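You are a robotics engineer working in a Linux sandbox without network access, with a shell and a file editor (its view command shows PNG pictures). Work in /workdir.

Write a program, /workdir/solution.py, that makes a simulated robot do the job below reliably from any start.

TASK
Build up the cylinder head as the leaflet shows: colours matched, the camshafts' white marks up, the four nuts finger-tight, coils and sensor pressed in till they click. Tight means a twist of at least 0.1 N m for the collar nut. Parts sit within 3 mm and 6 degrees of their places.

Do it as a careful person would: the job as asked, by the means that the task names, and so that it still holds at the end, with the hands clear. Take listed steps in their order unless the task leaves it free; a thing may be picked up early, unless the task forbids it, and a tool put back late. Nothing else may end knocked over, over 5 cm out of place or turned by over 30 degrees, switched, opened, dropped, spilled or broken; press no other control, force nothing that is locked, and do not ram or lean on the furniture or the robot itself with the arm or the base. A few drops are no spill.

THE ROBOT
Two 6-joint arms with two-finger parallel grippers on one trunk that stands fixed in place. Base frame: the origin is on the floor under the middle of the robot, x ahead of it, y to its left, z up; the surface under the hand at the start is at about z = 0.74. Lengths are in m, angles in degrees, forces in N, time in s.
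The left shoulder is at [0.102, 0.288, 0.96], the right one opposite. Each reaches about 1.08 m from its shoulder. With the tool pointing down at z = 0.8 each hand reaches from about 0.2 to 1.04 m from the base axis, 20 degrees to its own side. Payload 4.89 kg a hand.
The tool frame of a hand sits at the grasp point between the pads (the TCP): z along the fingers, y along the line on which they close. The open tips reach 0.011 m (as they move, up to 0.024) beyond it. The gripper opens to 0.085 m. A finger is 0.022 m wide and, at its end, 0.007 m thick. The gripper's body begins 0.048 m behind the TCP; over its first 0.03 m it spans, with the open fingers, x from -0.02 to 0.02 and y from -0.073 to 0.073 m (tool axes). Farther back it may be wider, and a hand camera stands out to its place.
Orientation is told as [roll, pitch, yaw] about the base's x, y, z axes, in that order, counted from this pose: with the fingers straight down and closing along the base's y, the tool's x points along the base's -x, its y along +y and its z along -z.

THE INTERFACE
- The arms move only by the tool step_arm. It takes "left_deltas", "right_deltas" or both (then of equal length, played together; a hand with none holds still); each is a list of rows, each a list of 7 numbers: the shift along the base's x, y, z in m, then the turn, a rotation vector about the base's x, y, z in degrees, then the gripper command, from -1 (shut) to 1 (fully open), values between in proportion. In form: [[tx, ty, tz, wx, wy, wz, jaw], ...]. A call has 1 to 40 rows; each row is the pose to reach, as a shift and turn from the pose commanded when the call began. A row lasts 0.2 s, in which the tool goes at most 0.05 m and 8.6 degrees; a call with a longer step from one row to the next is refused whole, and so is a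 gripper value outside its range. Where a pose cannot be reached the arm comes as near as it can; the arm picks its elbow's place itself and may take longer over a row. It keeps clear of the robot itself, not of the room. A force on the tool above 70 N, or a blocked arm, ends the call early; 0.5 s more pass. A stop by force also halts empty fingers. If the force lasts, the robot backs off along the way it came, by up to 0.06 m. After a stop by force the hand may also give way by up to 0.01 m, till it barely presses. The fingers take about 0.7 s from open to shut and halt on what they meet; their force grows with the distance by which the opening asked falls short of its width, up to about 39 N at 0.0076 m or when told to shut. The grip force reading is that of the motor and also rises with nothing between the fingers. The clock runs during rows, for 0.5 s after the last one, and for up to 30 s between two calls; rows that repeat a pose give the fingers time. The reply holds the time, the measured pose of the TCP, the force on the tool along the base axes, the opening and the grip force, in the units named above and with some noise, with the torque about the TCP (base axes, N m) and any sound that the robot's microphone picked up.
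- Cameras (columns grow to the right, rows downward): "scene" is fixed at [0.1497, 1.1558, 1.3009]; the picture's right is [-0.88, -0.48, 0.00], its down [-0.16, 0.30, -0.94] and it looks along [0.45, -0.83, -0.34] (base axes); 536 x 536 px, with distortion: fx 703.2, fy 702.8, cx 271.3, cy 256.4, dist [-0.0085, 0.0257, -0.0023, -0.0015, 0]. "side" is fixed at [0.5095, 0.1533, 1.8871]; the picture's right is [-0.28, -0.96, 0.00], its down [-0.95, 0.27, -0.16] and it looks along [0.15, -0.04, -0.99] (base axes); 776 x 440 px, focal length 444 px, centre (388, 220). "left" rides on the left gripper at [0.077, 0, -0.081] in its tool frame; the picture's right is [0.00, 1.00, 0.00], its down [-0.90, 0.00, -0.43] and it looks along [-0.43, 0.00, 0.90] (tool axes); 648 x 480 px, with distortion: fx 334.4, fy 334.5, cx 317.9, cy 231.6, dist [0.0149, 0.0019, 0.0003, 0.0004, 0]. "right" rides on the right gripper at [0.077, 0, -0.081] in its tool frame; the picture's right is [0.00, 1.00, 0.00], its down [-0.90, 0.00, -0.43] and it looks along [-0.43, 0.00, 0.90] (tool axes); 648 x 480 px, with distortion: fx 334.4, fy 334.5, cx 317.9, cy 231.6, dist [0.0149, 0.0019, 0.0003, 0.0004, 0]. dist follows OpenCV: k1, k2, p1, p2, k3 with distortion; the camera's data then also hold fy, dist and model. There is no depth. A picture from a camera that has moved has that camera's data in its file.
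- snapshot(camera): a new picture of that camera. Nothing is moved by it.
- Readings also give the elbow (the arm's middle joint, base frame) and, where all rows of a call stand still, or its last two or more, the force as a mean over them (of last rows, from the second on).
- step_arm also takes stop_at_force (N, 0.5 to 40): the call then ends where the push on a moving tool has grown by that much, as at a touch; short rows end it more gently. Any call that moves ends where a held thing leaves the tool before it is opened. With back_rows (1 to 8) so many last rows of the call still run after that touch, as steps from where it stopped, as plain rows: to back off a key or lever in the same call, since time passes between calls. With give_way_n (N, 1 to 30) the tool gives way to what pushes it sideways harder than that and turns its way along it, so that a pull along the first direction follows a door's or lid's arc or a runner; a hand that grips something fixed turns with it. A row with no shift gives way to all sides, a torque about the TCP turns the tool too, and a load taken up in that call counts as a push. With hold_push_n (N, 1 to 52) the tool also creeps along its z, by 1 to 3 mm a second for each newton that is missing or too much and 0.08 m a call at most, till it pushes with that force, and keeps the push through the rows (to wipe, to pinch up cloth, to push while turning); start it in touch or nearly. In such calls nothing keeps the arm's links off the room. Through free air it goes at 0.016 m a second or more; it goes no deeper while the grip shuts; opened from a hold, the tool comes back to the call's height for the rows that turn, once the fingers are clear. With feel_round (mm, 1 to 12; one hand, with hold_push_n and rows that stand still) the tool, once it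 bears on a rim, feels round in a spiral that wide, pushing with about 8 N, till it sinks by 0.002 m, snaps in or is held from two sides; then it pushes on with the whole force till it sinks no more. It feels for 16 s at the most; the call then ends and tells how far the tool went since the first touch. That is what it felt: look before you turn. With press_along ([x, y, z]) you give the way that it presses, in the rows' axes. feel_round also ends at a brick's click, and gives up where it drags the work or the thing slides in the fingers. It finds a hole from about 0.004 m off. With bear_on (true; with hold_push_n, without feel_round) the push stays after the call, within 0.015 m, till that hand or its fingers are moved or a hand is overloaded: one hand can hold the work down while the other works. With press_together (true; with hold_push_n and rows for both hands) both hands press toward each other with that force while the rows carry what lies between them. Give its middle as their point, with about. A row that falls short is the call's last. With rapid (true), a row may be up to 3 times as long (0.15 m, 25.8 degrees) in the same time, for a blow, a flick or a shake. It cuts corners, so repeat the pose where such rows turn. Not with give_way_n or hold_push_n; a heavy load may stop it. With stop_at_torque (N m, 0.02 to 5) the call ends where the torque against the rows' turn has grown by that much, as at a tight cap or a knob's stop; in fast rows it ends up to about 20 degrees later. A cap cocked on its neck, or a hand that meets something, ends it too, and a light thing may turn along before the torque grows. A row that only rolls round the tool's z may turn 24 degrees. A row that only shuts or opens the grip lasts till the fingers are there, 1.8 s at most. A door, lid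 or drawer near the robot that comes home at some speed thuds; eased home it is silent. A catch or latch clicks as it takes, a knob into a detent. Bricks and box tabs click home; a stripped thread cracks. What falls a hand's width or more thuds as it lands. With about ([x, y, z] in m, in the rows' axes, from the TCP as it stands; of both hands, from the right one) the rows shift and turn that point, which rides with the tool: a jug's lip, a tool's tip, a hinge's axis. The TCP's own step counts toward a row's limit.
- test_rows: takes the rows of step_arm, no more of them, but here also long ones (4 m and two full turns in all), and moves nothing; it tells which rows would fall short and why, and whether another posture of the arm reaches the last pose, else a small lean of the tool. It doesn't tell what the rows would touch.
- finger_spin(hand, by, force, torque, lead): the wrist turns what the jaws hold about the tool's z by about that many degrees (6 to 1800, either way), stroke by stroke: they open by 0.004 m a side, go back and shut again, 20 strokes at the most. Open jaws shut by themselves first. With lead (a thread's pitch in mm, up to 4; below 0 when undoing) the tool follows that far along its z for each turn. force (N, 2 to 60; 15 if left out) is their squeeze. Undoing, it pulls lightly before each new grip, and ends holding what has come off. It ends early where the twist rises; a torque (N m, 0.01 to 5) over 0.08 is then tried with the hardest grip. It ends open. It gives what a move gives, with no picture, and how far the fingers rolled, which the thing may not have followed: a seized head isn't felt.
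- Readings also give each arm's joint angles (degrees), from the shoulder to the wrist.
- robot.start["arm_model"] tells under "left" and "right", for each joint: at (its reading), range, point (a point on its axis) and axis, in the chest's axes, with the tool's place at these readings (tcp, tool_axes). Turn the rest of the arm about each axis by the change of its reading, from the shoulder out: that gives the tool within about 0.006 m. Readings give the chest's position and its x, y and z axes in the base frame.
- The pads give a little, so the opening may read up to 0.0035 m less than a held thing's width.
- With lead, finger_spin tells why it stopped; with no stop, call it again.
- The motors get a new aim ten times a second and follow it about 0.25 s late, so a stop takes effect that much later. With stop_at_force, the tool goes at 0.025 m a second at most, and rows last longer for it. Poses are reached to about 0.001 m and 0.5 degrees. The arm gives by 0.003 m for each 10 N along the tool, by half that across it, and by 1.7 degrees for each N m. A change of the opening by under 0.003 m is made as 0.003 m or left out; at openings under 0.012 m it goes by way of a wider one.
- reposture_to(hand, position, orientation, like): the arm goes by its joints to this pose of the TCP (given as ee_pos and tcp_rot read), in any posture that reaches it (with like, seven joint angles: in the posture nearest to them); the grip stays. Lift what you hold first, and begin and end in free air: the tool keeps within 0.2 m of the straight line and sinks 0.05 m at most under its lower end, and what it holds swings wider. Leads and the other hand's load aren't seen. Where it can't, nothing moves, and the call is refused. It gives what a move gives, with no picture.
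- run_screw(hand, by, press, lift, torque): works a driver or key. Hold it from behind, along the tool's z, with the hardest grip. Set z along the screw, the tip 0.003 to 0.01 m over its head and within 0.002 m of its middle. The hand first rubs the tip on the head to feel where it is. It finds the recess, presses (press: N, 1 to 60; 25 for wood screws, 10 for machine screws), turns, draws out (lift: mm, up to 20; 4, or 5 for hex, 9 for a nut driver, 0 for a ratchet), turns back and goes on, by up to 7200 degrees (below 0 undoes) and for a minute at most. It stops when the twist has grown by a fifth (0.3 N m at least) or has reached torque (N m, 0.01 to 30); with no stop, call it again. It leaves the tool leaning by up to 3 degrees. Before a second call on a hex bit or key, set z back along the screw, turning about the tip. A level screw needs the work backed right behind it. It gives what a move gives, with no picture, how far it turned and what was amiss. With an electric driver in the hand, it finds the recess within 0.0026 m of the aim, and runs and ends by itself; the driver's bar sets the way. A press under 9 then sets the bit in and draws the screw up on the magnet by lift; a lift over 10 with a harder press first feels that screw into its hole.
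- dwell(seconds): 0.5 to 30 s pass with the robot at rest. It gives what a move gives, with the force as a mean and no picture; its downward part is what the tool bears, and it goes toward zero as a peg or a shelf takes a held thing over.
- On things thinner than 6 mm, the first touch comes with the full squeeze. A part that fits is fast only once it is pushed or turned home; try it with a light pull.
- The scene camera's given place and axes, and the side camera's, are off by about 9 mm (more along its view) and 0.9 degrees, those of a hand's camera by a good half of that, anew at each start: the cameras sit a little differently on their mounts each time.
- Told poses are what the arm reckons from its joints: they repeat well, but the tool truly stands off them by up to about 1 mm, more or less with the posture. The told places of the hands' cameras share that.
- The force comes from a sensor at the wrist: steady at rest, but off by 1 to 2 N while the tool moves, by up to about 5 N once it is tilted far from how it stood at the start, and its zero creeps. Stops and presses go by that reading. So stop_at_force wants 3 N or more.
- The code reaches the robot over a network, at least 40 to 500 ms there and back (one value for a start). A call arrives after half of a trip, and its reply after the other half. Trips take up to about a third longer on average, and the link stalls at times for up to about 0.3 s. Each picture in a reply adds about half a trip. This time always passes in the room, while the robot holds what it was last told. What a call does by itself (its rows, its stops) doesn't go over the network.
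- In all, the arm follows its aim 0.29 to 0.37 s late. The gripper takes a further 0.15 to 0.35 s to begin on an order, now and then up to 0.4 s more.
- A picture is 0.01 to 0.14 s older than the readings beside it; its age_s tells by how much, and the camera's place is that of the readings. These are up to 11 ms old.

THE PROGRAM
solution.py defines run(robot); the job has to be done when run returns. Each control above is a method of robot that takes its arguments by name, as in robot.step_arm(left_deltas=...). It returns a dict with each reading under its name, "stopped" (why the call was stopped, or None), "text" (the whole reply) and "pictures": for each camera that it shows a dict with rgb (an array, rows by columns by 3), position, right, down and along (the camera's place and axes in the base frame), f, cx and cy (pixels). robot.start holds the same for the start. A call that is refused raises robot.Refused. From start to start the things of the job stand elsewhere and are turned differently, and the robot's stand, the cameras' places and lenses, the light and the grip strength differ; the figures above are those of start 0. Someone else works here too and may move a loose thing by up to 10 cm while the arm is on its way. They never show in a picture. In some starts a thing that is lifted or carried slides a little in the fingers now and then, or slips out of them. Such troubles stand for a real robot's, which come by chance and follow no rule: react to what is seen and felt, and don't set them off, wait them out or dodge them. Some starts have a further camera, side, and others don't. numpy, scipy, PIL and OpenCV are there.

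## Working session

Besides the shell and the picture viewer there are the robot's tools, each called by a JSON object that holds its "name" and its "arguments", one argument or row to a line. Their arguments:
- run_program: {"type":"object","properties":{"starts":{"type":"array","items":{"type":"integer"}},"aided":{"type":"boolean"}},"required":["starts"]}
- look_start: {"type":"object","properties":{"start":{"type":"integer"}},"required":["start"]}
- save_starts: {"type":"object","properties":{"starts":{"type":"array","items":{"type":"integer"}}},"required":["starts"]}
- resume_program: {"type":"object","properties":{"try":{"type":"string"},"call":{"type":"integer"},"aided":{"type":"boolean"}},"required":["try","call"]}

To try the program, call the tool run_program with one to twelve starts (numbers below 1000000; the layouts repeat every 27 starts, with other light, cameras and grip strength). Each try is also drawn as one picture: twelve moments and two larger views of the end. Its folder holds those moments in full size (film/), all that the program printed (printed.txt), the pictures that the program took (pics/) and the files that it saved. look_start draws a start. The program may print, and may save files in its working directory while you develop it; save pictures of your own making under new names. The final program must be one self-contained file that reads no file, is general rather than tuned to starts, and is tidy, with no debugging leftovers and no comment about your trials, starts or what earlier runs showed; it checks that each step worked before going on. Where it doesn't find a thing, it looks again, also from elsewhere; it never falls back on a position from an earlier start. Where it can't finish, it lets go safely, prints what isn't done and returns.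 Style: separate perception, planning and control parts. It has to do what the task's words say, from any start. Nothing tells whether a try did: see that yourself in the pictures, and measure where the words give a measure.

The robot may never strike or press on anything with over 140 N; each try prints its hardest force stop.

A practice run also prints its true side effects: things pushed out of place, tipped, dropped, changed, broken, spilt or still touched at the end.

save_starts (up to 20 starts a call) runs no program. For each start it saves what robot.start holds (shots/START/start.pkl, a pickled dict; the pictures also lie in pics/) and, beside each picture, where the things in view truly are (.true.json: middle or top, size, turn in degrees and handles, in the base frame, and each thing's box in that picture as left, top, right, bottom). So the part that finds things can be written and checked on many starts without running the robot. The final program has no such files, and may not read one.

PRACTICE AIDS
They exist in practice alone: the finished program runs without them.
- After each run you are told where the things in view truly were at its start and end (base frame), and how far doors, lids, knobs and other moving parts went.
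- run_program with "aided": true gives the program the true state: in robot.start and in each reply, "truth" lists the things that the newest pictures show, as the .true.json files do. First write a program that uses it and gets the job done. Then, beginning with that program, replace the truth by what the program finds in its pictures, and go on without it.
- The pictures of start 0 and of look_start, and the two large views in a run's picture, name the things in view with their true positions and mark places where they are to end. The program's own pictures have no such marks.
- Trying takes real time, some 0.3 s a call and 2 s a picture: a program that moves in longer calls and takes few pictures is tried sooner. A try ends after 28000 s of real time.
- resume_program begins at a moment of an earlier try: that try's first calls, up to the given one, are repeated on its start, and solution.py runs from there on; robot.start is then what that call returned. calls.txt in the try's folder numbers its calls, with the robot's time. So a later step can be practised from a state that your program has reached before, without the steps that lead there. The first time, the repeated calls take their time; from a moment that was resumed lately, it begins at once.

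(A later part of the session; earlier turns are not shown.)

```bash
cd /workdir && ls -la && wc -l src/*.py dev/*.py && cat src/10_geometry.py src/15_solids.py src/17_outlines.py src/20_things.py
```

```text
total 92
drwxr-xr-x  9 agent agent  4096 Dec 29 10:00 .
drwxr-xr-x 22 root  root   4096 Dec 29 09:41 ..
drwxr-xr-x  2 agent agent  4096 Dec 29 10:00 __pycache__
drwxr-xr-x  2 agent agent  4096 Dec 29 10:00 dev
drwxr-xr-x  2 agent agent  4096 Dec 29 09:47 pics
drwxr-xr-x 18 agent agent  4096 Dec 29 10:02 runs
drwxr-xr-x 31 agent agent  4096 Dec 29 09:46 shots
-rw-r--r--  1 agent agent 45272 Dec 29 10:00 solution.py
drwxr-xr-x  2 agent agent  4096 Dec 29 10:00 src
drwxr-xr-x  3 agent agent  4096 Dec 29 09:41 start0
-rw-r--r--  1 agent agent  1092 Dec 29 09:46 summ.py
   91 src/10_geometry.py
   83 src/15_solids.py
   79 src/17_outlines.py
   69 src/20_things.py
  151 src/30_vision.py
   86 src/34_head.py
   55 src/50_kinematics.py
  135 src/52_collision.py
   38 src/54_views.py
   76 src/60_arm.py
   66 dev/boot.py
   71 dev/common.py
   19 dev/e1.py
   31 dev/e2.py
   33 dev/harness.py
    6 dev/m_head0.py
   59 dev/m_head1.py
   38 dev/m_head2.py
   16 dev/m_head3.py
   15 dev/m_parts0.py
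   40 dev/m_parts1.py
   20 dev/m_parts2.py
    7 dev/t_head.py
   24 dev/t_kin.py
   13 dev/t_mount.py
   19 dev/view.py
   40 dev/xlib.py
 1380 total
import numpy as np
import cv2
from scipy.spatial.transform import Rotation

# ======================================================================================
# GEOMETRY: poses are 4 x 4 matrices, lengths are in m and angles in degrees
# ======================================================================================

MM = 0.001
EX, EY, EZ = np.eye(3)
TOOL_DOWN = np.diag([-1.0, 1.0, -1.0])


def unit(v):
    v = np.asarray(v, float)
    return v / np.maximum(np.linalg.norm(v, axis=-1, keepdims=True), 1e-12)


def dot(a, b):
    return np.sum(a * b, axis=-1)


def wrap(angle):
    return (angle + 180.0) % 360.0 - 180.0


def turn(axis, angle):
    """Rotation matrix (or matrices) about an axis."""
    return Rotation.from_rotvec(np.asarray(angle, float)[..., None] * unit(axis), degrees=True).as_matrix()


def turn_vector(R):
    return Rotation.from_matrix(R).as_rotvec(degrees=True)


def swing(a, b):
    """The shortest rotation that takes direction a to direction b."""
    axis = np.cross(a, b)
    if np.linalg.norm(axis) < 1e-9:
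        axis = np.cross(a, EX if abs(a[0]) < 0.9 else EY)
    return turn(axis, angle_between(a, b))


def angle_between(a, b):
    return np.degrees(np.arccos(np.clip(dot(unit(a), unit(b)), -1.0, 1.0)))


def signed_angle(a, b, axis):
    return np.degrees(np.arctan2(dot(np.cross(a, b), axis), dot(a, b) - dot(a, axis) * dot(b, axis)))


def heading(v):
    return np.degrees(np.arctan2(v[..., 1], v[..., 0]))


def pose(p=(0.0, 0.0, 0.0), R=np.eye(3)):
    p, R = np.asarray(p, float), np.asarray(R, float)
    T = np.zeros(np.broadcast_shapes(p.shape[:-1], R.shape[:-2]) + (4, 4))
    T[..., :3, :3], T[..., :3, 3], T[..., 3, 3] = R, p, 1.0
    return T


def inverse(T):
    R = np.swapaxes(T[..., :3, :3], -1, -2)
    return pose(-np.einsum("...ij,...j->...i", R, T[..., :3, 3]), R)


def place(T, points):
    """Points given in the frame T, told in the frame in which T is given."""
    points = np.asarray(points, float)
    if T.ndim == 2:
        return points @ T[:3, :3].T + T[:3, 3]
    return points @ np.swapaxes(T[..., :3, :3], -1, -2) + T[..., None, :3, 3]


def shifted(T, shift):
    T = T.copy()
    T[..., :3, 3] += shift
    return T


def small_move(x):
    """Pose of a shift in mm and a rotation vector in degrees."""
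    return pose(np.asarray(x[:3]) * MM, cv2.Rodrigues(np.radians(np.asarray(x[3:6], float)))[0])


def apart(A, B):
    """Distance and angle between two poses."""
    return np.linalg.norm(A[:3, 3] - B[:3, 3]), np.linalg.norm(turn_vector(A[:3, :3] @ B[:3, :3].T))


class Solid:
    """A box or an upright cylinder in a frame of its own, with half sizes."""

    def __init__(self, frame, half, is_round):
        self.frame, self.half, self.is_round = frame, np.asarray(half, float), is_round
        self.radius = np.linalg.norm(self.half[1:] if is_round else self.half)

    def moved(self, T):
        return Solid(T @ self.frame, self.half, self.is_round)

    def local(self, points):
        return (points - self.frame[:3, 3]) @ self.frame[:3, :3]

    def distance(self, points):
        """Signed distance of points from the surface."""
        q = np.abs(self.local(points))
        if self.is_round:
            q = np.stack([np.hypot(q[..., 0], q[..., 1]), q[..., 2]], -1) - self.half[1:]
        else:
            q = q - self.half
        return np.linalg.norm(np.maximum(q, 0.0), axis=-1) + np.minimum(q.max(-1), 0.0)

    def entry(self, eye, rays, grow=0.0):
        """How far along each ray from the eye the solid begins; infinite where it is missed."""
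        o, half = self.local(eye), np.maximum(self.half + grow, 1e-6)
        d = rays @ self.frame[:3, :3]
        d = np.where(np.abs(d) < 1e-12, 1e-12, d)
        near, far = (-np.sign(d) * half - o) / d, (np.sign(d) * half - o) / d
        if self.is_round:
            a, b = dot(d[..., :2], d[..., :2]), d[..., :2] @ o[:2]
            square = b * b - a * (o[:2] @ o[:2] - half[0] ** 2)
            root = np.sqrt(np.maximum(square, 0.0))
            near = np.where(square > 0, np.maximum(near[..., 2], (-b - root) / a), np.inf)
            far = np.minimum(far[..., 2], (-b + root) / a)
        else:
            near, far = near.max(-1), far.min(-1)
        return np.where((near < far) & (far > 0), near, np.inf)

    def skin(self, step):
        """Points spread over the surface."""
        def marks(half):
            return np.linspace(-half, half, int(np.ceil(2 * half / step)) + 1)
        if self.is_round:
            around = np.linspace(0, 2 * np.pi, max(8, int(2 * np.pi * self.half[0] / step)), endpoint=False)
            points = [(self.half[0] * np.cos(a), self.half[0] * np.sin(a), z) for a in around for z in marks(self.half[2])]
            points += [(0, 0, -self.half[2]), (0, 0, self.half[2])]
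        else:
            points = np.stack(np.meshgrid(*map(marks, self.half)), -1).reshape(-1, 3)
            points = points[(np.abs(points) > self.half - 1e-9).any(1)]
        return place(self.frame, points)


def box(x, y, z):
    """A box between limits in mm."""
    limits = np.array([x, y, z], float) * MM
    return Solid(pose(limits.mean(1)), np.abs(limits[:, 1] - limits[:, 0]) / 2, False)


def bar(a, b, half_x, half_y=None):
    """A cylinder, or with two half widths a box, from point a to point b, in mm."""
    a, b = np.array(a, float) * MM, np.array(b, float) * MM
    half = [half_x * MM, (half_y or half_x) * MM, np.linalg.norm(b - a) / 2]
    return Solid(pose((a + b) / 2, swing(EZ, unit(b - a))), half, half_y is None)


def rod(radius, z0, z1, x=0.0, y=0.0):
    """An upright cylinder, in mm."""
    return bar((x, y, z0), (x, y, z1), radius)


def moved(solids, T):
    return [solid.moved(T) for solid in solids]


def hidden(eye, points, solids, grow=0.0):
    """Which points the solids hide from the eye."""
    rays = points - eye
    result = np.zeros(points.shape[:-1], bool)
    for solid in solids:
        result |= solid.entry(eye, rays, grow) < 1.0
    return result


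# Cues: the colour direction in which the inside of an outline differs from what lies outside.
ANY = np.zeros(3)
LIGHT = unit([1, 1, 1])
DARK = -LIGHT
RED = unit([2, -1, -1])
BLUE = unit([-1.2, -0.3, 1.5])
GREEN = unit([-1.2, 1.7, -0.5])
YELLOW = unit([1.1, 0.5, -1.4])


class Ring:
    """A circle about an upright axis, in mm; with facing it shows only from that side."""

    def __init__(self, radius, z, cue=ANY, x=0.0, y=0.0, count=24, facing=0):
        angles = np.linspace(0, 2 * np.pi, count, endpoint=False)
        self.outwards = np.stack([np.cos(angles), np.sin(angles), 0 * angles], -1)
        self.points = (np.array([x, y, z]) + radius * self.outwards) * MM
        self.cue, self.facing = cue, facing

    def seen_from(self, eye):
        keep = self.facing * unit(eye - self.points)[:, 2] > (0.2 if self.facing else -1)
        return self.points[keep], np.cross(EZ, self.outwards[keep]), self.outwards[keep]


class Hoop(Ring):
    """The near half of a circle on a cylinder's side; its inside is the side away from outward (+1 or -1 in z)."""

    def __init__(self, radius, z, outward, cue=ANY, count=24):
        super().__init__(radius, z, cue, count=count)
        self.outward = outward * EZ

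    def seen_from(self, eye):
        keep = dot(unit(eye - self.points), self.outwards) > 0.2
        return self.points[keep], np.cross(EZ, self.outwards[keep]), np.tile(self.outward, (keep.sum(), 1))


class Flanks:
    """The two silhouette lines of an upright cylinder, in mm."""

    def __init__(self, radius, z0, z1, cue=ANY, step=2.0):
        self.radius, self.cue = radius * MM, cue
        self.levels = np.linspace(z0, z1, max(2, int(abs(z1 - z0) / step) + 1)) * MM

    def seen_from(self, eye):
        distance = np.hypot(eye[0], eye[1])
        if distance < 1.5 * self.radius:
            return np.zeros((3, 0, 3))
        angles = np.arctan2(eye[1], eye[0]) + np.array([-1, 1]) * np.arccos(self.radius / distance)
        outwards = np.repeat(np.stack([np.cos(angles), np.sin(angles), 0 * angles], -1), len(self.levels), 0)
        points = self.radius * outwards + np.outer(np.tile(self.levels, 2), EZ)
        return points, np.tile(EZ, (len(points), 1)), outwards


class Line:
    """A straight edge between two points, in mm."""

    def __init__(self, a, b, outward, cue=ANY, step=3.0):
        a, b = np.array(a, float), np.array(b, float)
        count = max(2, int(np.linalg.norm(b - a) / step))
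        self.points = (a + np.outer((np.arange(count) + 0.5) / count, b - a)) * MM
        self.tangents, self.outwards, self.cue = np.tile(unit(b - a), (count, 1)), np.tile(unit(outward), (count, 1)), cue

    def seen_from(self, eye):
        return self.points, self.tangents, self.outwards


def rectangle(x, y, z, cue=ANY, step=3.0):
    """The four edges of a level rectangle, in mm."""
    return ([Line((x[0], side, z), (x[1], side, z), way * EY, cue, step) for side, way in zip(y, (-1, 1))]
            + [Line((side, y[0], z), (side, y[1], z), way * EX, cue, min(step, 2.0)) for side, way in zip(x, (-1, 1))])


class Model:
    """A thing's shape in its own frame: solids that fill it and outlines that show in pictures."""

    def __init__(self, solids, outlines):
        self.solids, self.outlines = solids, outlines


# ======================================================================================
# THE THINGS: shapes in mm, each in a frame of its own
# ======================================================================================

# The head's frame lies in the middle of its deck, x towards the sprockets, y towards the inlet.
DECK_HEIGHT = 66.0
WALL_TOP, BOSS_TOP, STUD_TOP = 22.5, 28.0, 52.0
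ROW_Y = {"blue": 36.0, "red": -36.0}
BORE_X = (-62.0, 62.0, -28.0, 28.0)
WELL_X = (-45.0, 45.0)
WALL_X = (-90.0, 90.0)
STUD_Y = (60.0, -60.0)
LABEL_Y = 62.0
CUE = {"blue": BLUE, "red": RED}


def saddle_walls(foot, top):
    """The two end walls of the head or of the cradle, with their slots for the camshafts."""
    solids, outlines = [], []
    for x in WALL_X:
        solids.append(box((x - 10, x + 10), (-73, 73), (foot, top - 9)))
        for y in ((-73.2, -45), (-27, 27), (45, 73.2)):
            solids.append(box((x - 10, x + 10), y, (top - 9, top)))
            outlines += rectangle((x - 9.9, x + 9.9), y, top, step=5.0)
    return solids, outlines


def head_model():
    solids, outlines = saddle_walls(0, WALL_TOP)
    solids += [box((-100, 100), (-73, 73), (-DECK_HEIGHT, -0.6)), box((-107, 107), (-82, 82), (-DECK_HEIGHT, -9)),
               box((-123, 123), (-62, 62), (-DECK_HEIGHT, 11 - DECK_HEIGHT)), rod(12.2, 0, BOSS_TOP)]
    solids += [bar((x, -89, -33), (x, 89, -33), 19) for x in WELL_X]
    solids += [rod(4, WALL_TOP, STUD_TOP, x, y) for x in WALL_X for y in STUD_Y]
    for colour, radius in (("blue", 14.45), ("red", 13.05)):
        middle = np.sign(ROW_Y[colour]) * LABEL_Y
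        outlines += [Ring(radius, -0.5, DARK, x, ROW_Y[colour], 20) for x in BORE_X]
        outlines += rectangle((-69.85, 69.85), (middle - 5.93, middle + 5.93), 0.5, CUE[colour], 3.5)
    outlines += [Ring(10.47, -0.5, DARK, x, count=20) for x in WELL_X]
    return Model(solids, outlines + [Ring(12.2, BOSS_TOP), Ring(8.05, BOSS_TOP - 0.2, DARK, count=16)])


HEAD = head_model()
DECK_SPOTS = np.array([(x, y, 0) for x in (-45, -8, 0, 8, 45) for y in (-50, -18, 18, 50)], float) * MM

FINGER_OPEN = 0.0853


def fingertip(opening):
    """How far the fingertips stand beyond the TCP at this opening."""
    return (np.sqrt(57.5 ** 2 - (opening / MM / 2 - 5.7) ** 2) - 33.0) * MM


def hand_solids(opening):
    """The hand in its tool frame: its fingertips, its linkages and its body."""
    half, tip = opening / MM / 2, fingertip(opening) / MM
    crank = np.arcsin(37 / 57.5) - np.arcsin((half - 5.7) / 57.5) - 0.117
    tips, links = [], []
    for side in (-1, 1):
        knuckle = (0, side * (30.6 + 31.7 * np.cos(crank)), -83.5 + 31.7 * np.sin(crank))
        tips += [box((-11, 11), (side * half, side * (half + 7.5)), (tip - 37.5, tip)),
                 box((-9, 9), (side * (half + 7.5), side * (half + 14.5)), (tip - 37.5, tip - 5))]
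        links += [box((-14, 14), (side * (half + 1), side * (half + 20)), (tip - 50, tip - 37.5)),
                  bar((0, side * (half + 25), tip - 44), knuckle, 15, 8),
                  bar((0, side * (half + 7.5), tip - 44), (0, side * 13, -77), 19, 6)]
    body = [box((-20, 20), (-26, 26), (-64, -48)), box((-20, 20), (-46, 46), (-102, -64)), rod(39, -200, -101),
            box((-57, -30), (-19, 19), (-122, -83)), bar((87, 0, -111), (76, 0, -87), 15, 16)]
    return tips, links, body
```

```bash
cd /workdir && cat src/30_vision.py src/34_head.py
```

```text
# ======================================================================================
# PERCEPTION: pictures, and fitting the parts' outlines to them
# ======================================================================================

class View:
    """A picture with its camera model. The camera's frame has x right, y down and z ahead."""

    def __init__(self, picture, frame=None, gains=(1.0, 1.0, 1.0), screens=()):
        self.told = camera_frame(picture)
        self.frame = self.told if frame is None else frame
        self.focal = np.array([picture["f"], picture.get("fy", picture["f"])], float)
        self.centre = np.array([picture["cx"], picture["cy"]], float)
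        self.dist = np.array(picture.get("dist", np.zeros(5)), float)
        self.raw = picture["rgb"]
        self.size = np.array(self.raw.shape[1::-1])
        self.screens = list(screens)
        self.balance(gains)

    def balance(self, gains):
        self.rgb = cv2.GaussianBlur(self.raw.astype(np.float32), (0, 0), 0.6) * np.float32(gains)

    @property
    def eye(self):
        return self.frame[:3, 3]

    def project(self, points, frame=None):
        frame = self.frame if frame is None else frame
        local = (points - frame[:3, 3]) @ frame[:3, :3]
        depth = np.maximum(local[..., 2], 1e-4)
        x, y = np.clip(local[..., 0] / depth, -2, 2), np.clip(local[..., 1] / depth, -2, 2)
        k1, k2, p1, p2, k3 = self.dist
        r2 = x * x + y * y
        radial = 1 + r2 * (k1 + r2 * (k2 + r2 * k3))
        bent = np.stack([x * radial + 2 * p1 * x * y + p2 * (r2 + 2 * x * x),
                         y * radial + p1 * (r2 + 2 * y * y) + 2 * p2 * x * y], -1)
        return bent * self.focal + self.centre

    def rays(self, pixels):
        pixels = np.asarray(pixels, float)
        matrix = np.array([[self.focal[0], 0, self.centre[0]], [0, self.focal[1], self.centre[1]], [0, 0, 1]])
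        flat = cv2.undistortPoints(pixels.reshape(-1, 1, 2), matrix, self.dist).reshape(pixels.shape)
        return unit(np.concatenate([flat, np.ones(flat.shape[:-1] + (1,))], -1) @ self.frame[:3, :3].T)

    def on_level(self, pixels, z):
        """Where the pixels' rays meet the level z."""
        rays = self.rays(pixels)
        return self.eye + rays * ((z - self.eye[2]) / np.minimum(rays[..., 2:], -1e-3))

    def shows(self, points, others=(), border=4):
        """Which points lie in the picture and are not behind the fingers or the other solids."""
        pixels = self.project(points)
        inside = ((pixels > border) & (pixels < self.size - 1 - border)).all(-1)
        return (inside & ((points - self.eye) @ self.frame[:3, 2] > 0.02)
                & ~hidden(self.eye, points, self.screens, 1.0 * MM) & ~hidden(self.eye, points, others))

    def sample(self, pixels, image=None):
        image = self.rgb if image is None else image
        flat = np.asarray(pixels, np.float32).reshape(-1, 2)
        padded = np.pad(flat, ((0, -len(flat) % 256 + 256), (0, 0))).reshape(-1, 256, 2)
        values = cv2.remap(image, padded, None, cv2.INTER_LINEAR, borderMode=cv2.BORDER_REPLICATE)
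        return values.reshape((-1,) + image.shape[2:])[:len(flat)].reshape(pixels.shape[:-1] + image.shape[2:])


def camera_frame(picture):
    axes = np.array([picture["right"], picture["down"], picture["along"]], float).T
    return pose(picture["position"], Rotation.from_matrix(axes).as_matrix())


def outline_points(outlines, eye):
    """Points, tangents, outward directions and cues of a model's outlines, as seen from the eye."""
    pieces = [outline.seen_from(eye) for outline in outlines]
    cues = [np.tile(outline.cue, (len(piece[0]), 1)) for outline, piece in zip(outlines, pieces)]
    return [np.concatenate(column) for column in zip(*pieces)] + [np.concatenate(cues)]


def find_edges(view, points, tangents, outwards, cues, reach):
    """Searches across an outline for the edge it makes in the picture.

    A cue is the colour direction in which the inside of the outline exceeds the outside, or zero
    for an edge of any kind. Gives the edge pixels, the outline's normals and the edges' contrast.
    """
    pixels = view.project(points)
    along = unit(view.project(points + 1e-4 * tangents) - pixels)
    normals = np.stack([-along[:, 1], along[:, 0]], -1)
    normals *= np.where(dot(normals, view.project(points + 1e-4 * outwards) - pixels) < 0, -1.0, 1.0)[:, None]
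    steps = np.arange(-np.ceil(2 * reach) - 3, np.ceil(2 * reach) + 4) / 2
    lines = pixels[:, None] + steps[:, None] * normals[:, None]
    colours = sum(view.sample(lines + side * along[:, None]) for side in (-1.2, 0.0, 1.2)) / 3
    colours = np.sqrt(np.maximum(colours, 0.0) + 10.0)
    drop, steps = colours[:, :-4] - colours[:, 4:], steps[2:-2]
    contrast = np.where(cues.any(1)[:, None], dot(drop, cues[:, None]), np.linalg.norm(drop, axis=-1))
    left, middle, right = contrast[:, :-2], contrast[:, 1:-1], contrast[:, 2:]
    peaks = np.where((middle >= left) & (middle > right), np.maximum(middle, 0.0), 0.0)
    best = np.argmax(np.sqrt(peaks) * np.exp(-0.5 * (steps[1:-1] / max(reach, 1.0)) ** 2), axis=1)
    left, middle, right, peak = (values[np.arange(len(points)), best] for values in (left, middle, right, peaks))
    offset = steps[1:-1][best] + 0.25 * np.clip((right - left) / np.maximum(2 * middle - left - right, 1e-6), -1, 1)
    return pixels + offset[:, None] * normals, normals, peak


class Match:
    """The edges that one view shows of a model at about the pose T."""

    def __init__(self, view, model, T, reach, others=()):
        eye = place(inverse(T), view.eye)
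        points, tangents, outwards, cues = outline_points(model.outlines, eye)
        self.offered = len(points)
        seen = view.shows(place(T, points), others) & ~hidden(eye, points, model.solids, -0.3 * MM)
        self.view, self.points, R = view, points[seen], T[:3, :3]
        self.edges, self.normals, contrast = find_edges(
            view, place(T, self.points), tangents[seen] @ R.T, outwards[seen] @ R.T, cues[seen], reach)
        self.weights = np.clip((contrast - 0.15) / 0.6, 0.0, 1.0)

    def errors(self, T, frame=None):
        return dot(self.view.project(place(T, self.points), frame) - self.edges, self.normals)

    def agreement(self, T, frame=None, within=0.8):
        return np.sum(self.weights * (np.abs(self.errors(T, frame)) < within))


def robust_solve(errors_of, weights, spread, x, scale, rounds=3):
    """Gauss-Newton steps on pixel errors with outliers; spread is each unknown's prior about zero."""
    prior = np.diag(1.0 / np.asarray(spread, float) ** 2)
    for _ in range(rounds):
        errors = errors_of(x)
        slopes = np.stack([errors_of(x + 0.01 * e) - errors for e in np.eye(len(x))], -1) / 0.01
        trust = weights / (1 + (errors / scale) ** 2) ** 2 / max(scale, 0.7) ** 2
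        normal = slopes.T @ (slopes * trust[:, None]) + prior
        x = x - np.linalg.solve(normal, slopes.T @ (trust * errors) + prior @ x)
    return x, np.sqrt(np.diag(np.linalg.inv(normal)))


class Fit:
    """A model's pose, fitted to views. pose_of gives the pose for a vector of unknowns in mm and degrees."""

    def __init__(self, views, model, pose_of, spread, reaches=(5, 3, 2), others=()):
        self.x = np.zeros(len(spread))
        for reach in reaches:
            matches = [Match(view, model, pose_of(self.x), reach, others) for view in views]

            def errors_of(x):
                T = pose_of(x)
                return np.concatenate([match.errors(T) for match in matches])

            weights = np.concatenate([match.weights for match in matches])
            self.x, self.doubt = robust_solve(errors_of, weights, spread, self.x, 0.45 * reach)
        self.pose = pose_of(self.x)
        self.seen = len(weights) / sum(match.offered for match in matches)
        self.support = sum(match.agreement(self.pose) for match in matches)
        self.quality = self.support / max(len(weights), 10)


def hue_and_saturation(rgb):
    hsv = cv2.cvtColor(np.asarray(rgb, np.float32).reshape(-1, 1, 3), cv2.COLOR_RGB2HSV).reshape(rgb.shape)
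    return hsv[..., 0], hsv[..., 1] * hsv[..., 2] / (hsv[..., 2] + 12.0)


def blobs(mask, least=6):
    """The pixel lists of a mask's connected regions."""
    count, labels, stats, _ = cv2.connectedComponentsWithStats(mask.astype(np.uint8))
    found = []
    for label in np.flatnonzero(stats[1:, 4] >= least) + 1:
        left, top, width, height = stats[label, :4]
        rows, columns = np.nonzero(labels[top:top + height, left:left + width] == label)
        found.append(np.stack([columns + left, rows + top], -1).astype(float))
    return found


def label_strips(view, hue, level):
    """Middle, direction and length of each strip of this hue that may be one of the head's labels."""
    hues, saturation = hue_and_saturation(view.rgb)
    mask = (np.abs(wrap(hues - hue)) < 22) & (saturation > 0.38)
    pieces = [view.on_level(pixels, level)[:, :2] for pixels in blobs(mask, 12)]
    joined = [np.vstack([a, b]) for i, a in enumerate(pieces) for b in pieces[:i]
              if np.linalg.norm(a.mean(0) - b.mean(0)) < 0.12]
    strips = []
    for points in pieces + joined:
        middle, (length, width), angle = cv2.minAreaRect(np.float32(points / MM))
        if length < width:
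            length, width, angle = width, length, angle + 90
        if 110 < length < 175 and width < 24:
            strips.append((np.r_[middle, level / MM] * MM, angle, length))
    return strips


def level_moves(T):
    """The poses that lie shifted from T and turned about the vertical."""
    return lambda x: pose(T[:3, 3] + x[:3] * MM, turn(EZ, x[3]) @ T[:3, :3])


def find_head(view, level):
    """The head's pose from its blue and red labels, or None. level is about the deck's height."""
    fits = []
    for blue, blue_angle, _ in label_strips(view, 222, level):
        for red, red_angle, _ in label_strips(view, 358, level):
            scale = 2 * LABEL_Y * MM / np.linalg.norm(blue - red)
            yaw = heading(blue - red) - 90
            if 0.8 < scale < 1.25 and all(abs(wrap(2 * (angle - yaw))) < 24 for angle in (blue_angle, red_angle)):
                guess = pose(view.eye + scale * ((blue + red) / 2 - view.eye), turn(EZ, yaw))
                fits.append(Fit([view], HEAD, level_moves(guess), (10, 10, 10, 5), (5, 4, 3, 2)))
    return max((fit for fit in fits if fit.quality > 0.3), key=lambda fit: fit.support, default=None)


def white_balance(views, head):
    """The colour gains under which the head's deck looks grey."""
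    spots = place(head, DECK_SPOTS)
    colours = np.concatenate([view.sample(view.project(spots), view.raw)[view.shows(spots, moved(HEAD.solids, head))]
                              for view in views]).astype(float)
    colours = colours[(colours.max(1) < 245) & (colours.min(1) > 30)]
    if len(colours) < 5:
        return np.ones(3)
    return np.median(colours.mean(1, keepdims=True) / colours, axis=0)


def calibrate(views, mount, head):
    """The camera's true place on the hand and the head's pose, from views of the head out of many directions."""
    seen = []
    for view in views:
        start = find_head(view, head[2, 3])
        start = start.pose if start else head
        fit = Fit([view], HEAD, lambda x: start @ small_move(x), (8, 8, 8, 2, 2, 2), (5, 3, 2))
        if fit.quality > 0.45 and fit.support > 120:
            seen.append(Match(view, HEAD, fit.pose, 2))
    if len(seen) < 4:
        return None
    head_of = level_moves(head)

    def errors_of(x):
        return np.concatenate([match.errors(head_of(x[6:]), match.view.tool @ mount @ small_move(x)) for match in seen])

    x, weights = np.zeros(10), np.concatenate([match.weights for match in seen])
    for scale in (30.0, 4.0, 1.5, 0.9):
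        x, _ = robust_solve(errors_of, weights, (8, 8, 8, 1, 1, 1, 20, 20, 20, 5), x, scale, 2)
    if np.median(np.abs(errors_of(x))) > 0.6:
        return None
    return mount @ small_move(x), head_of(x[6:])
```

```bash
cd /workdir && cat src/50_kinematics.py src/52_collision.py src/54_views.py src/60_arm.py
```

```text
class Kinematics:
    """Closed-form inverse kinematics of one arm, with the elbow up."""

    JOINTS = [0, 1, 3, 4, 5, 6]

    def __init__(self, start, side):
        model = start["arm_model"][side]
        chest = pose(start["chest position"], np.array(start["chest axes"]).T)
        points = place(chest, np.array(model["point"])[self.JOINTS])
        axes = np.array(model["axis"])[self.JOINTS] @ chest[:3, :3].T
        tool = chest @ pose(model["tcp"], np.array(model["tool_axes"]).T)
        across, along_tool = axes[1], tool[:3, 2]
        flat = points - np.outer(points @ across, across)
        self.shoulder = points[0]
        self.limits = np.array(model["range"])[self.JOINTS]
        self.upper = np.linalg.norm(flat[2] - flat[1])
        self.fore = np.linalg.norm(flat[3] - flat[2])
        self.tool_length = (tool[:3, 3] - points[4]) @ along_tool
        wrist = tool[:3, 3] - self.tool_length * along_tool
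        self.offset = (wrist - self.shoulder) @ across
        self.wrist_link = np.linalg.norm(wrist - points[4])
        self.branch = np.sign(np.cross(along_tool, across) @ (wrist - points[4]))
        self.signs = np.sign([axes[0][2], 1.0, axes[2] @ across, axes[3] @ across,
                              axes[4] @ (wrist - points[4]), axes[5] @ along_tool])
        self.zero = np.array(model["at"])[self.JOINTS] - self.signs * self._angles(tool)[0]

    def _angles(self, T):
        along_tool = T[..., :3, 2]
        wrist = T[..., :3, 3] - self.tool_length * along_tool
        out = wrist - self.shoulder
        radius = np.maximum(np.hypot(out[..., 0], out[..., 1]), abs(self.offset) + MM)
        azimuth = np.arctan2(out[..., 1], out[..., 0]) - np.arcsin(self.offset / radius)
        ahead = np.stack([np.cos(azimuth), np.sin(azimuth), 0 * azimuth], -1)
        across = np.cross(EZ, ahead)
        link = self.branch * unit(np.cross(along_tool, across))
        end = out - self.wrist_link * link
        x, z = dot(end, ahead), end[..., 2]
        span = np.hypot(x, z)
        bend = np.arccos(np.clip((span ** 2 - self.upper ** 2 - self.fore ** 2) / (2 * self.upper * self.fore), -1, 1))
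        upper = np.arctan2(x, z) - np.arctan2(self.fore * np.sin(bend), self.upper + self.fore * np.cos(bend))
        link_pitch = np.arctan2(-link[..., 2], dot(link, ahead)) + np.pi / 2
        angles = np.stack([np.degrees(azimuth), np.degrees(upper), np.degrees(bend), np.degrees(link_pitch - upper - bend),
                           signed_angle(across, along_tool, link), signed_angle(link, T[..., :3, 0], along_tool)], -1)
        elbow = self.shoulder + self.upper * (np.sin(upper)[..., None] * ahead + np.cos(upper)[..., None] * EZ)
        fore_end = self.shoulder + x[..., None] * ahead + z[..., None] * EZ
        return angles, self.upper + self.fore - span, np.stack([elbow, fore_end, self.shoulder + end, wrist], -2)

    def solve(self, T):
        """Joint angles, the reach to spare, and the points elbow, forearm's end, first and second wrist."""
        angles, spare, points = self._angles(T)
        joints = self.zero + self.signs * angles
        joints[..., 5] = wrap(joints[..., 5])
        return joints, spare, points


class Body:
    """Clusters of surface points that ride with the tool, each with the gap it wants to keep."""

    CLUSTER = 16

    def __init__(self, groups):
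        clusters, gaps = [], []
        for solids, step, gap in groups:
            pending = [solid.skin(step) for solid in solids]
            while pending:
                points = pending.pop()
                if len(points) > self.CLUSTER:
                    order = np.argsort(points[:, np.argmax(np.ptp(points, axis=0))], kind="stable")
                    pending += np.array_split(points[order], 2)
                else:
                    clusters.append(np.resize(points, (self.CLUSTER, 3)))
                    gaps.append(gap)
        self.points, self.gaps = np.array(clusters), np.array(gaps)
        self.centres = self.points.mean(1)
        self.radii = np.linalg.norm(self.points - self.centres[:, None], axis=-1).max(1)

    def clearance(self, poses, obstacles, cap=8 * MM):
        """For each tool pose, the room left beyond the wanted gaps, told up to cap."""
        result = np.full(len(poses), cap)
        centres = place(poses, self.centres)
        extent = np.max(np.linalg.norm(self.centres, axis=1) + self.radii + self.gaps)
        for obstacle in obstacles:
            near = np.flatnonzero((result > -5 * MM) & (obstacle.distance(poses[:, :3, 3]) < extent + cap))
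            if len(near):
                rows, clusters = np.nonzero(obstacle.distance(centres[near]) - self.radii - self.gaps < cap)
                distances = obstacle.distance(place(poses[near[rows]], self.points[clusters]))
                np.minimum.at(result, near[rows], distances.min(-1, initial=1.0) - self.gaps[clusters])
        return result


def hand_body(opening, load=(), load_gap=0.0):
    tips, links, body = hand_solids(opening)
    return Body([(tips, 4.5 * MM, 0.8 * MM), (links, 8 * MM, 2.5 * MM), (body, 11 * MM, 5 * MM),
                 (load, 7 * MM, load_gap)])


def lean_and_spin(R):
    """A tool orientation as its lean from straight down (a rotation vector) and its spin about the vertical."""
    lean = swing(-EZ, R[:3, 2])
    return turn_vector(lean), heading((lean.T @ R[:3, :3] @ TOOL_DOWN)[:, 0])


def tool_rotation(lean, spin):
    return Rotation.from_rotvec(lean, degrees=True).as_matrix() @ turn(EZ, spin) @ TOOL_DOWN


def glide(A, B, long_way=False, step=0.04, turn_step=7.0):
    """Poses from A (left out) to B along a straight line, starting and ending gently."""
    (lean_a, spin_a), (lean_b, spin_b) = lean_and_spin(A), lean_and_spin(B)
    spin = wrap(spin_b - spin_a)
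    spin -= 360.0 * np.sign(spin) * long_way
    rows = max(np.linalg.norm(B[:3, 3] - A[:3, 3]) / step,
               np.hypot(np.linalg.norm(lean_b - lean_a), 1.15 * spin) / turn_step)
    speeds = np.ones(1) if rows < 0.3 else np.r_[0.5, np.ones(int(np.ceil(rows)) - 1), 0.5]
    share = np.cumsum(speeds)[:, None] / speeds.sum()
    return pose(A[:3, 3] + share * (B[:3, 3] - A[:3, 3]),
                tool_rotation(lean_a + share * (lean_b - lean_a), spin_a + share[:, 0] * spin))


class Planner:
    """Finds poses and ways that one arm can take among the obstacles."""

    WRIST_RADIUS = 0.075

    def __init__(self, kinematics):
        self.kinematics = kinematics

    def reaches(self, poses, spare=6 * MM):
        joints, left, _ = self.kinematics.solve(poses)
        limits = self.kinematics.limits
        inside = ((joints > limits[:, 0] + 4) & (joints < limits[:, 1] - 4)).all(-1)
        return inside & (left > spare) & (left < 0.5) & (np.abs(joints[..., 4] - 90) < 66)

    def clearance(self, poses, body, obstacles, cap=8 * MM):
        """Room round the hand, its load and the wrist at each pose."""
        joints = self.kinematics.solve(poses)[2]
        links = np.concatenate([joints, (joints[:, 1:] + joints[:, :-1]) / 2], axis=1)
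        result = body.clearance(poses, obstacles, cap)
        for obstacle in obstacles:
            if obstacle.frame[2, 3] + obstacle.radius > links[..., 2].min(initial=9.0) - self.WRIST_RADIUS - cap:
                result = np.minimum(result, obstacle.distance(links).min(-1) - self.WRIST_RADIUS)
        return result

    def drawn_in(self, poses, spare=12 * MM):
        """The poses, drawn towards the shoulder where they lie out of reach."""
        for _ in range(3):
            lack = np.maximum(spare - self.kinematics.solve(poses)[1], 0.0)
            inward = unit((self.kinematics.shoulder - poses[..., :3, 3]) * [1, 1, 0])
            poses = shifted(poses, 1.1 * lack[..., None] * inward)
        return poses

    def leg(self, A, B):
        """A straight way from A to B on which the wrist turns the way that its stop allows, or None."""
        spare = min(12 * MM, *self.kinematics.solve(np.array([A, B]))[1])
        for long_way in (False, True):
            poses = self.drawn_in(glide(A, B, long_way), spare)
            joints = self.kinematics.solve(np.concatenate([A[None], poses]))[0]
            if np.abs(np.diff(joints, axis=0)).max() < 60 and np.abs(joints[:, 5]).max() < 174.5:
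                return poses
        return None

    def way(self, A, B, body, obstacles):
        """The lowest way from A to B that keeps well clear, going up, across and down if need be; or None."""
        ends = self.clearance(np.array([A, B]), body, obstacles, 0.02)
        low = min(A[2, 3], B[2, 3])
        for height in (None, *np.arange(max(A[2, 3], B[2, 3]), low + 0.4, 0.035)):
            stops = [A, B]
            if height is not None:
                stops[1:1] = [self.drawn_in(shifted(T, (height - T[2, 3]) * EZ)) for T in (A, B) if height > T[2, 3] + MM]
            legs = [self.leg(a, b) for a, b in zip(stops, stops[1:])]
            if any(leg is None for leg in legs):
                continue
            poses = np.concatenate(legs)
            checked = halved(halved(np.concatenate([A[None], poses])))
            gone = np.linalg.norm(checked[:, None, :3, 3] - np.array([A[:3, 3], B[:3, 3]]), axis=-1)
            wanted = np.minimum(np.min(ends - 1.5 * MM + np.maximum(gone - 0.04, 0) / 6, axis=1), 0.012)
            if (self.clearance(checked, body, obstacles, 0.02) >= wanted).all():
                return poses
        return None


def halved(poses):
    """A way with a further pose in the middle of each step."""
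    middles = (poses[1:] + poses[:-1]) / 2
    middles[:, :3, :3] = Rotation.from_matrix(middles[:, :3, :3]).as_matrix()
    result = np.empty((2 * len(poses) - 1, 4, 4))
    result[::2], result[1::2] = poses, middles
    return result


def orientations(leans, spin_step=20):
    """Tool orientations with each of these leans, in eight directions, and with spins all round."""
    vectors = [lean * turn(EZ, way) @ EX for lean in leans for way in range(0, 360, 45 if lean else 360)]
    spins = np.arange(-180.0, 180.0, spin_step)
    return tool_rotation(np.repeat(vectors, len(spins), axis=0), np.tile(spins, len(vectors)))


VIEW_TURNS = orientations((0, 14, 28, 42))
VIEW_AIM = unit([0.0, -0.12, 1.0])


def best_view(arm, target, distances, obstacles, slant=10.0, wrist=None, avoid=()):
    """The tool pose from which the arm's camera best sees the target, and its cost; or None.

    slant is the wanted angle of the view from the vertical, wrist the wanted angle of the last
    joint, and avoid lists camera places that the view should differ from.
    """
    turns = np.tile(VIEW_TURNS, (len(distances), 1, 1))
    distance = np.repeat(distances, len(VIEW_TURNS))
    sight = turns @ arm.mount[:3, :3] @ VIEW_AIM
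    eyes = target - sight * distance[:, None]
    poses = pose(eyes - turns @ arm.mount[:3, 3], turns)
    wrists = arm.kinematics.solve(poses)[0][:, 5]
    wanted = arm.kinematics.solve(arm.pose)[0][5] if wrist is None else wrist
    cost = (np.abs(angle_between(sight, -EZ) - slant) / 10 + angle_between(turns[:, :, 2], -EZ) / 40
            + np.abs(wrists - wanted) / (120 if wrist is None else 15) + np.abs(distance - distances[0]) / 0.04)
    for eye in avoid:
        cost += np.maximum(30 - angle_between(sight, target - eye), 0) / 4
    order = np.argsort(cost)
    order = order[arm.planner.reaches(poses[order], 15 * MM)]
    body = arm.body()
    for batch in np.array_split(order, len(order) // 40 + 1):
        for i in batch[arm.planner.clearance(poses[batch], body, obstacles, 0.02) > 0.012] if len(batch) else ():
            if not hidden(eyes[i], (target - 0.02 * sight[i])[None], [s for s in obstacles if s.distance(target) > 0]).any():
                return poses[i], cost[i]
    return None


# ======================================================================================
# CONTROL: one arm with its gripper and camera
# ======================================================================================

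class Trouble(Exception):
    """A step did not work as planned."""


class Arm:
    def __init__(self, robot, side):
        self.robot, self.side = robot, side
        self.kinematics = Kinematics(robot.start, side)
        self.planner = Planner(self.kinematics)
        self.take_in(robot.start)
        self.asked = self.opening
        self.mount = inverse(self.pose) @ camera_frame(robot.start["pictures"][side])
        self.gains = np.ones(3)
        self.calibrated = False
        self.load = []

    def take_in(self, reply):
        def reading(name):
            return np.array(reply[f"{self.side}_{name}"], float)
        self.pose = pose(reading("ee_pos"), Rotation.from_euler("xyz", reading("tcp_rot"), degrees=True).as_matrix() @ TOOL_DOWN)
        self.force, self.torque = reading("force"), reading("ft_torque")
        self.opening = float(np.clip(reading("grip_width"), 0.0, FINGER_OPEN))
        self.reply = reply
        return reply

    def follow(self, poses, opening=None, hold=0, **options):
        """Moves through the poses, one to a row. Gives the reason if the motion was stopped."""
        if opening is not None:
            self.asked = opening
        jaw = float(np.clip(2 * self.asked / FINGER_OPEN - 1, -1, 1))
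        poses = np.concatenate([poses, np.repeat(poses[-1:], hold, axis=0)])
        while len(poses):
            turns = turn_vector(poses[:, :3, :3] @ self.pose[:3, :3].T)
            count = min(40, *np.flatnonzero(np.linalg.norm(turns, axis=1) > 165) + 1, len(poses))
            rows = np.column_stack([poses[:, :3, 3] - self.pose[:3, 3], turns, np.full(len(poses), jaw)])
            reply = self.take_in(self.robot.step_arm(**{f"{self.side}_deltas": rows[:count].tolist()}, **options))
            poses = poses[count:]
            if reply["stopped"]:
                return reply["stopped"]
            if len(poses) and not np.less(apart(self.pose, poses[0]), (0.049, 8.5)).all():
                return "the arm fell short"
        return None

    def slide(self, target, step=0.03, **options):
        return self.follow(glide(self.pose, target, step=step), **options)

    def settle(self, target, within=0.25 * MM):
        """Takes out what is left of the distance to the target."""
        for _ in range(3):
            distance, angle = apart(self.pose, target)
            if (distance < within and angle < 0.25) or self.slide(target, hold=1):
                break

    def grip(self, opening):
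        self.follow(self.pose[None], opening)

    def body(self):
        return hand_body(max(self.opening, self.asked), self.load, 3 * MM)

    def solids(self):
        """The room that this arm takes up, for the other one to keep out of."""
        points = [self.kinematics.shoulder, *self.kinematics.solve(self.pose)[2], self.pose[:3, 3]]
        return [bar((a - 0.07 * unit(b - a)) / MM, (b + 0.07 * unit(b - a)) / MM, 100) for a, b in zip(points, points[1:])]

    def look(self):
        picture = self.robot.snapshot(camera=self.side)["pictures"][self.side]
        tips, links, _ = hand_solids(self.opening)
        view = View(picture, self.pose @ self.mount, self.gains, moved(tips + links, self.pose))
        view.tool = self.pose
        return view
```

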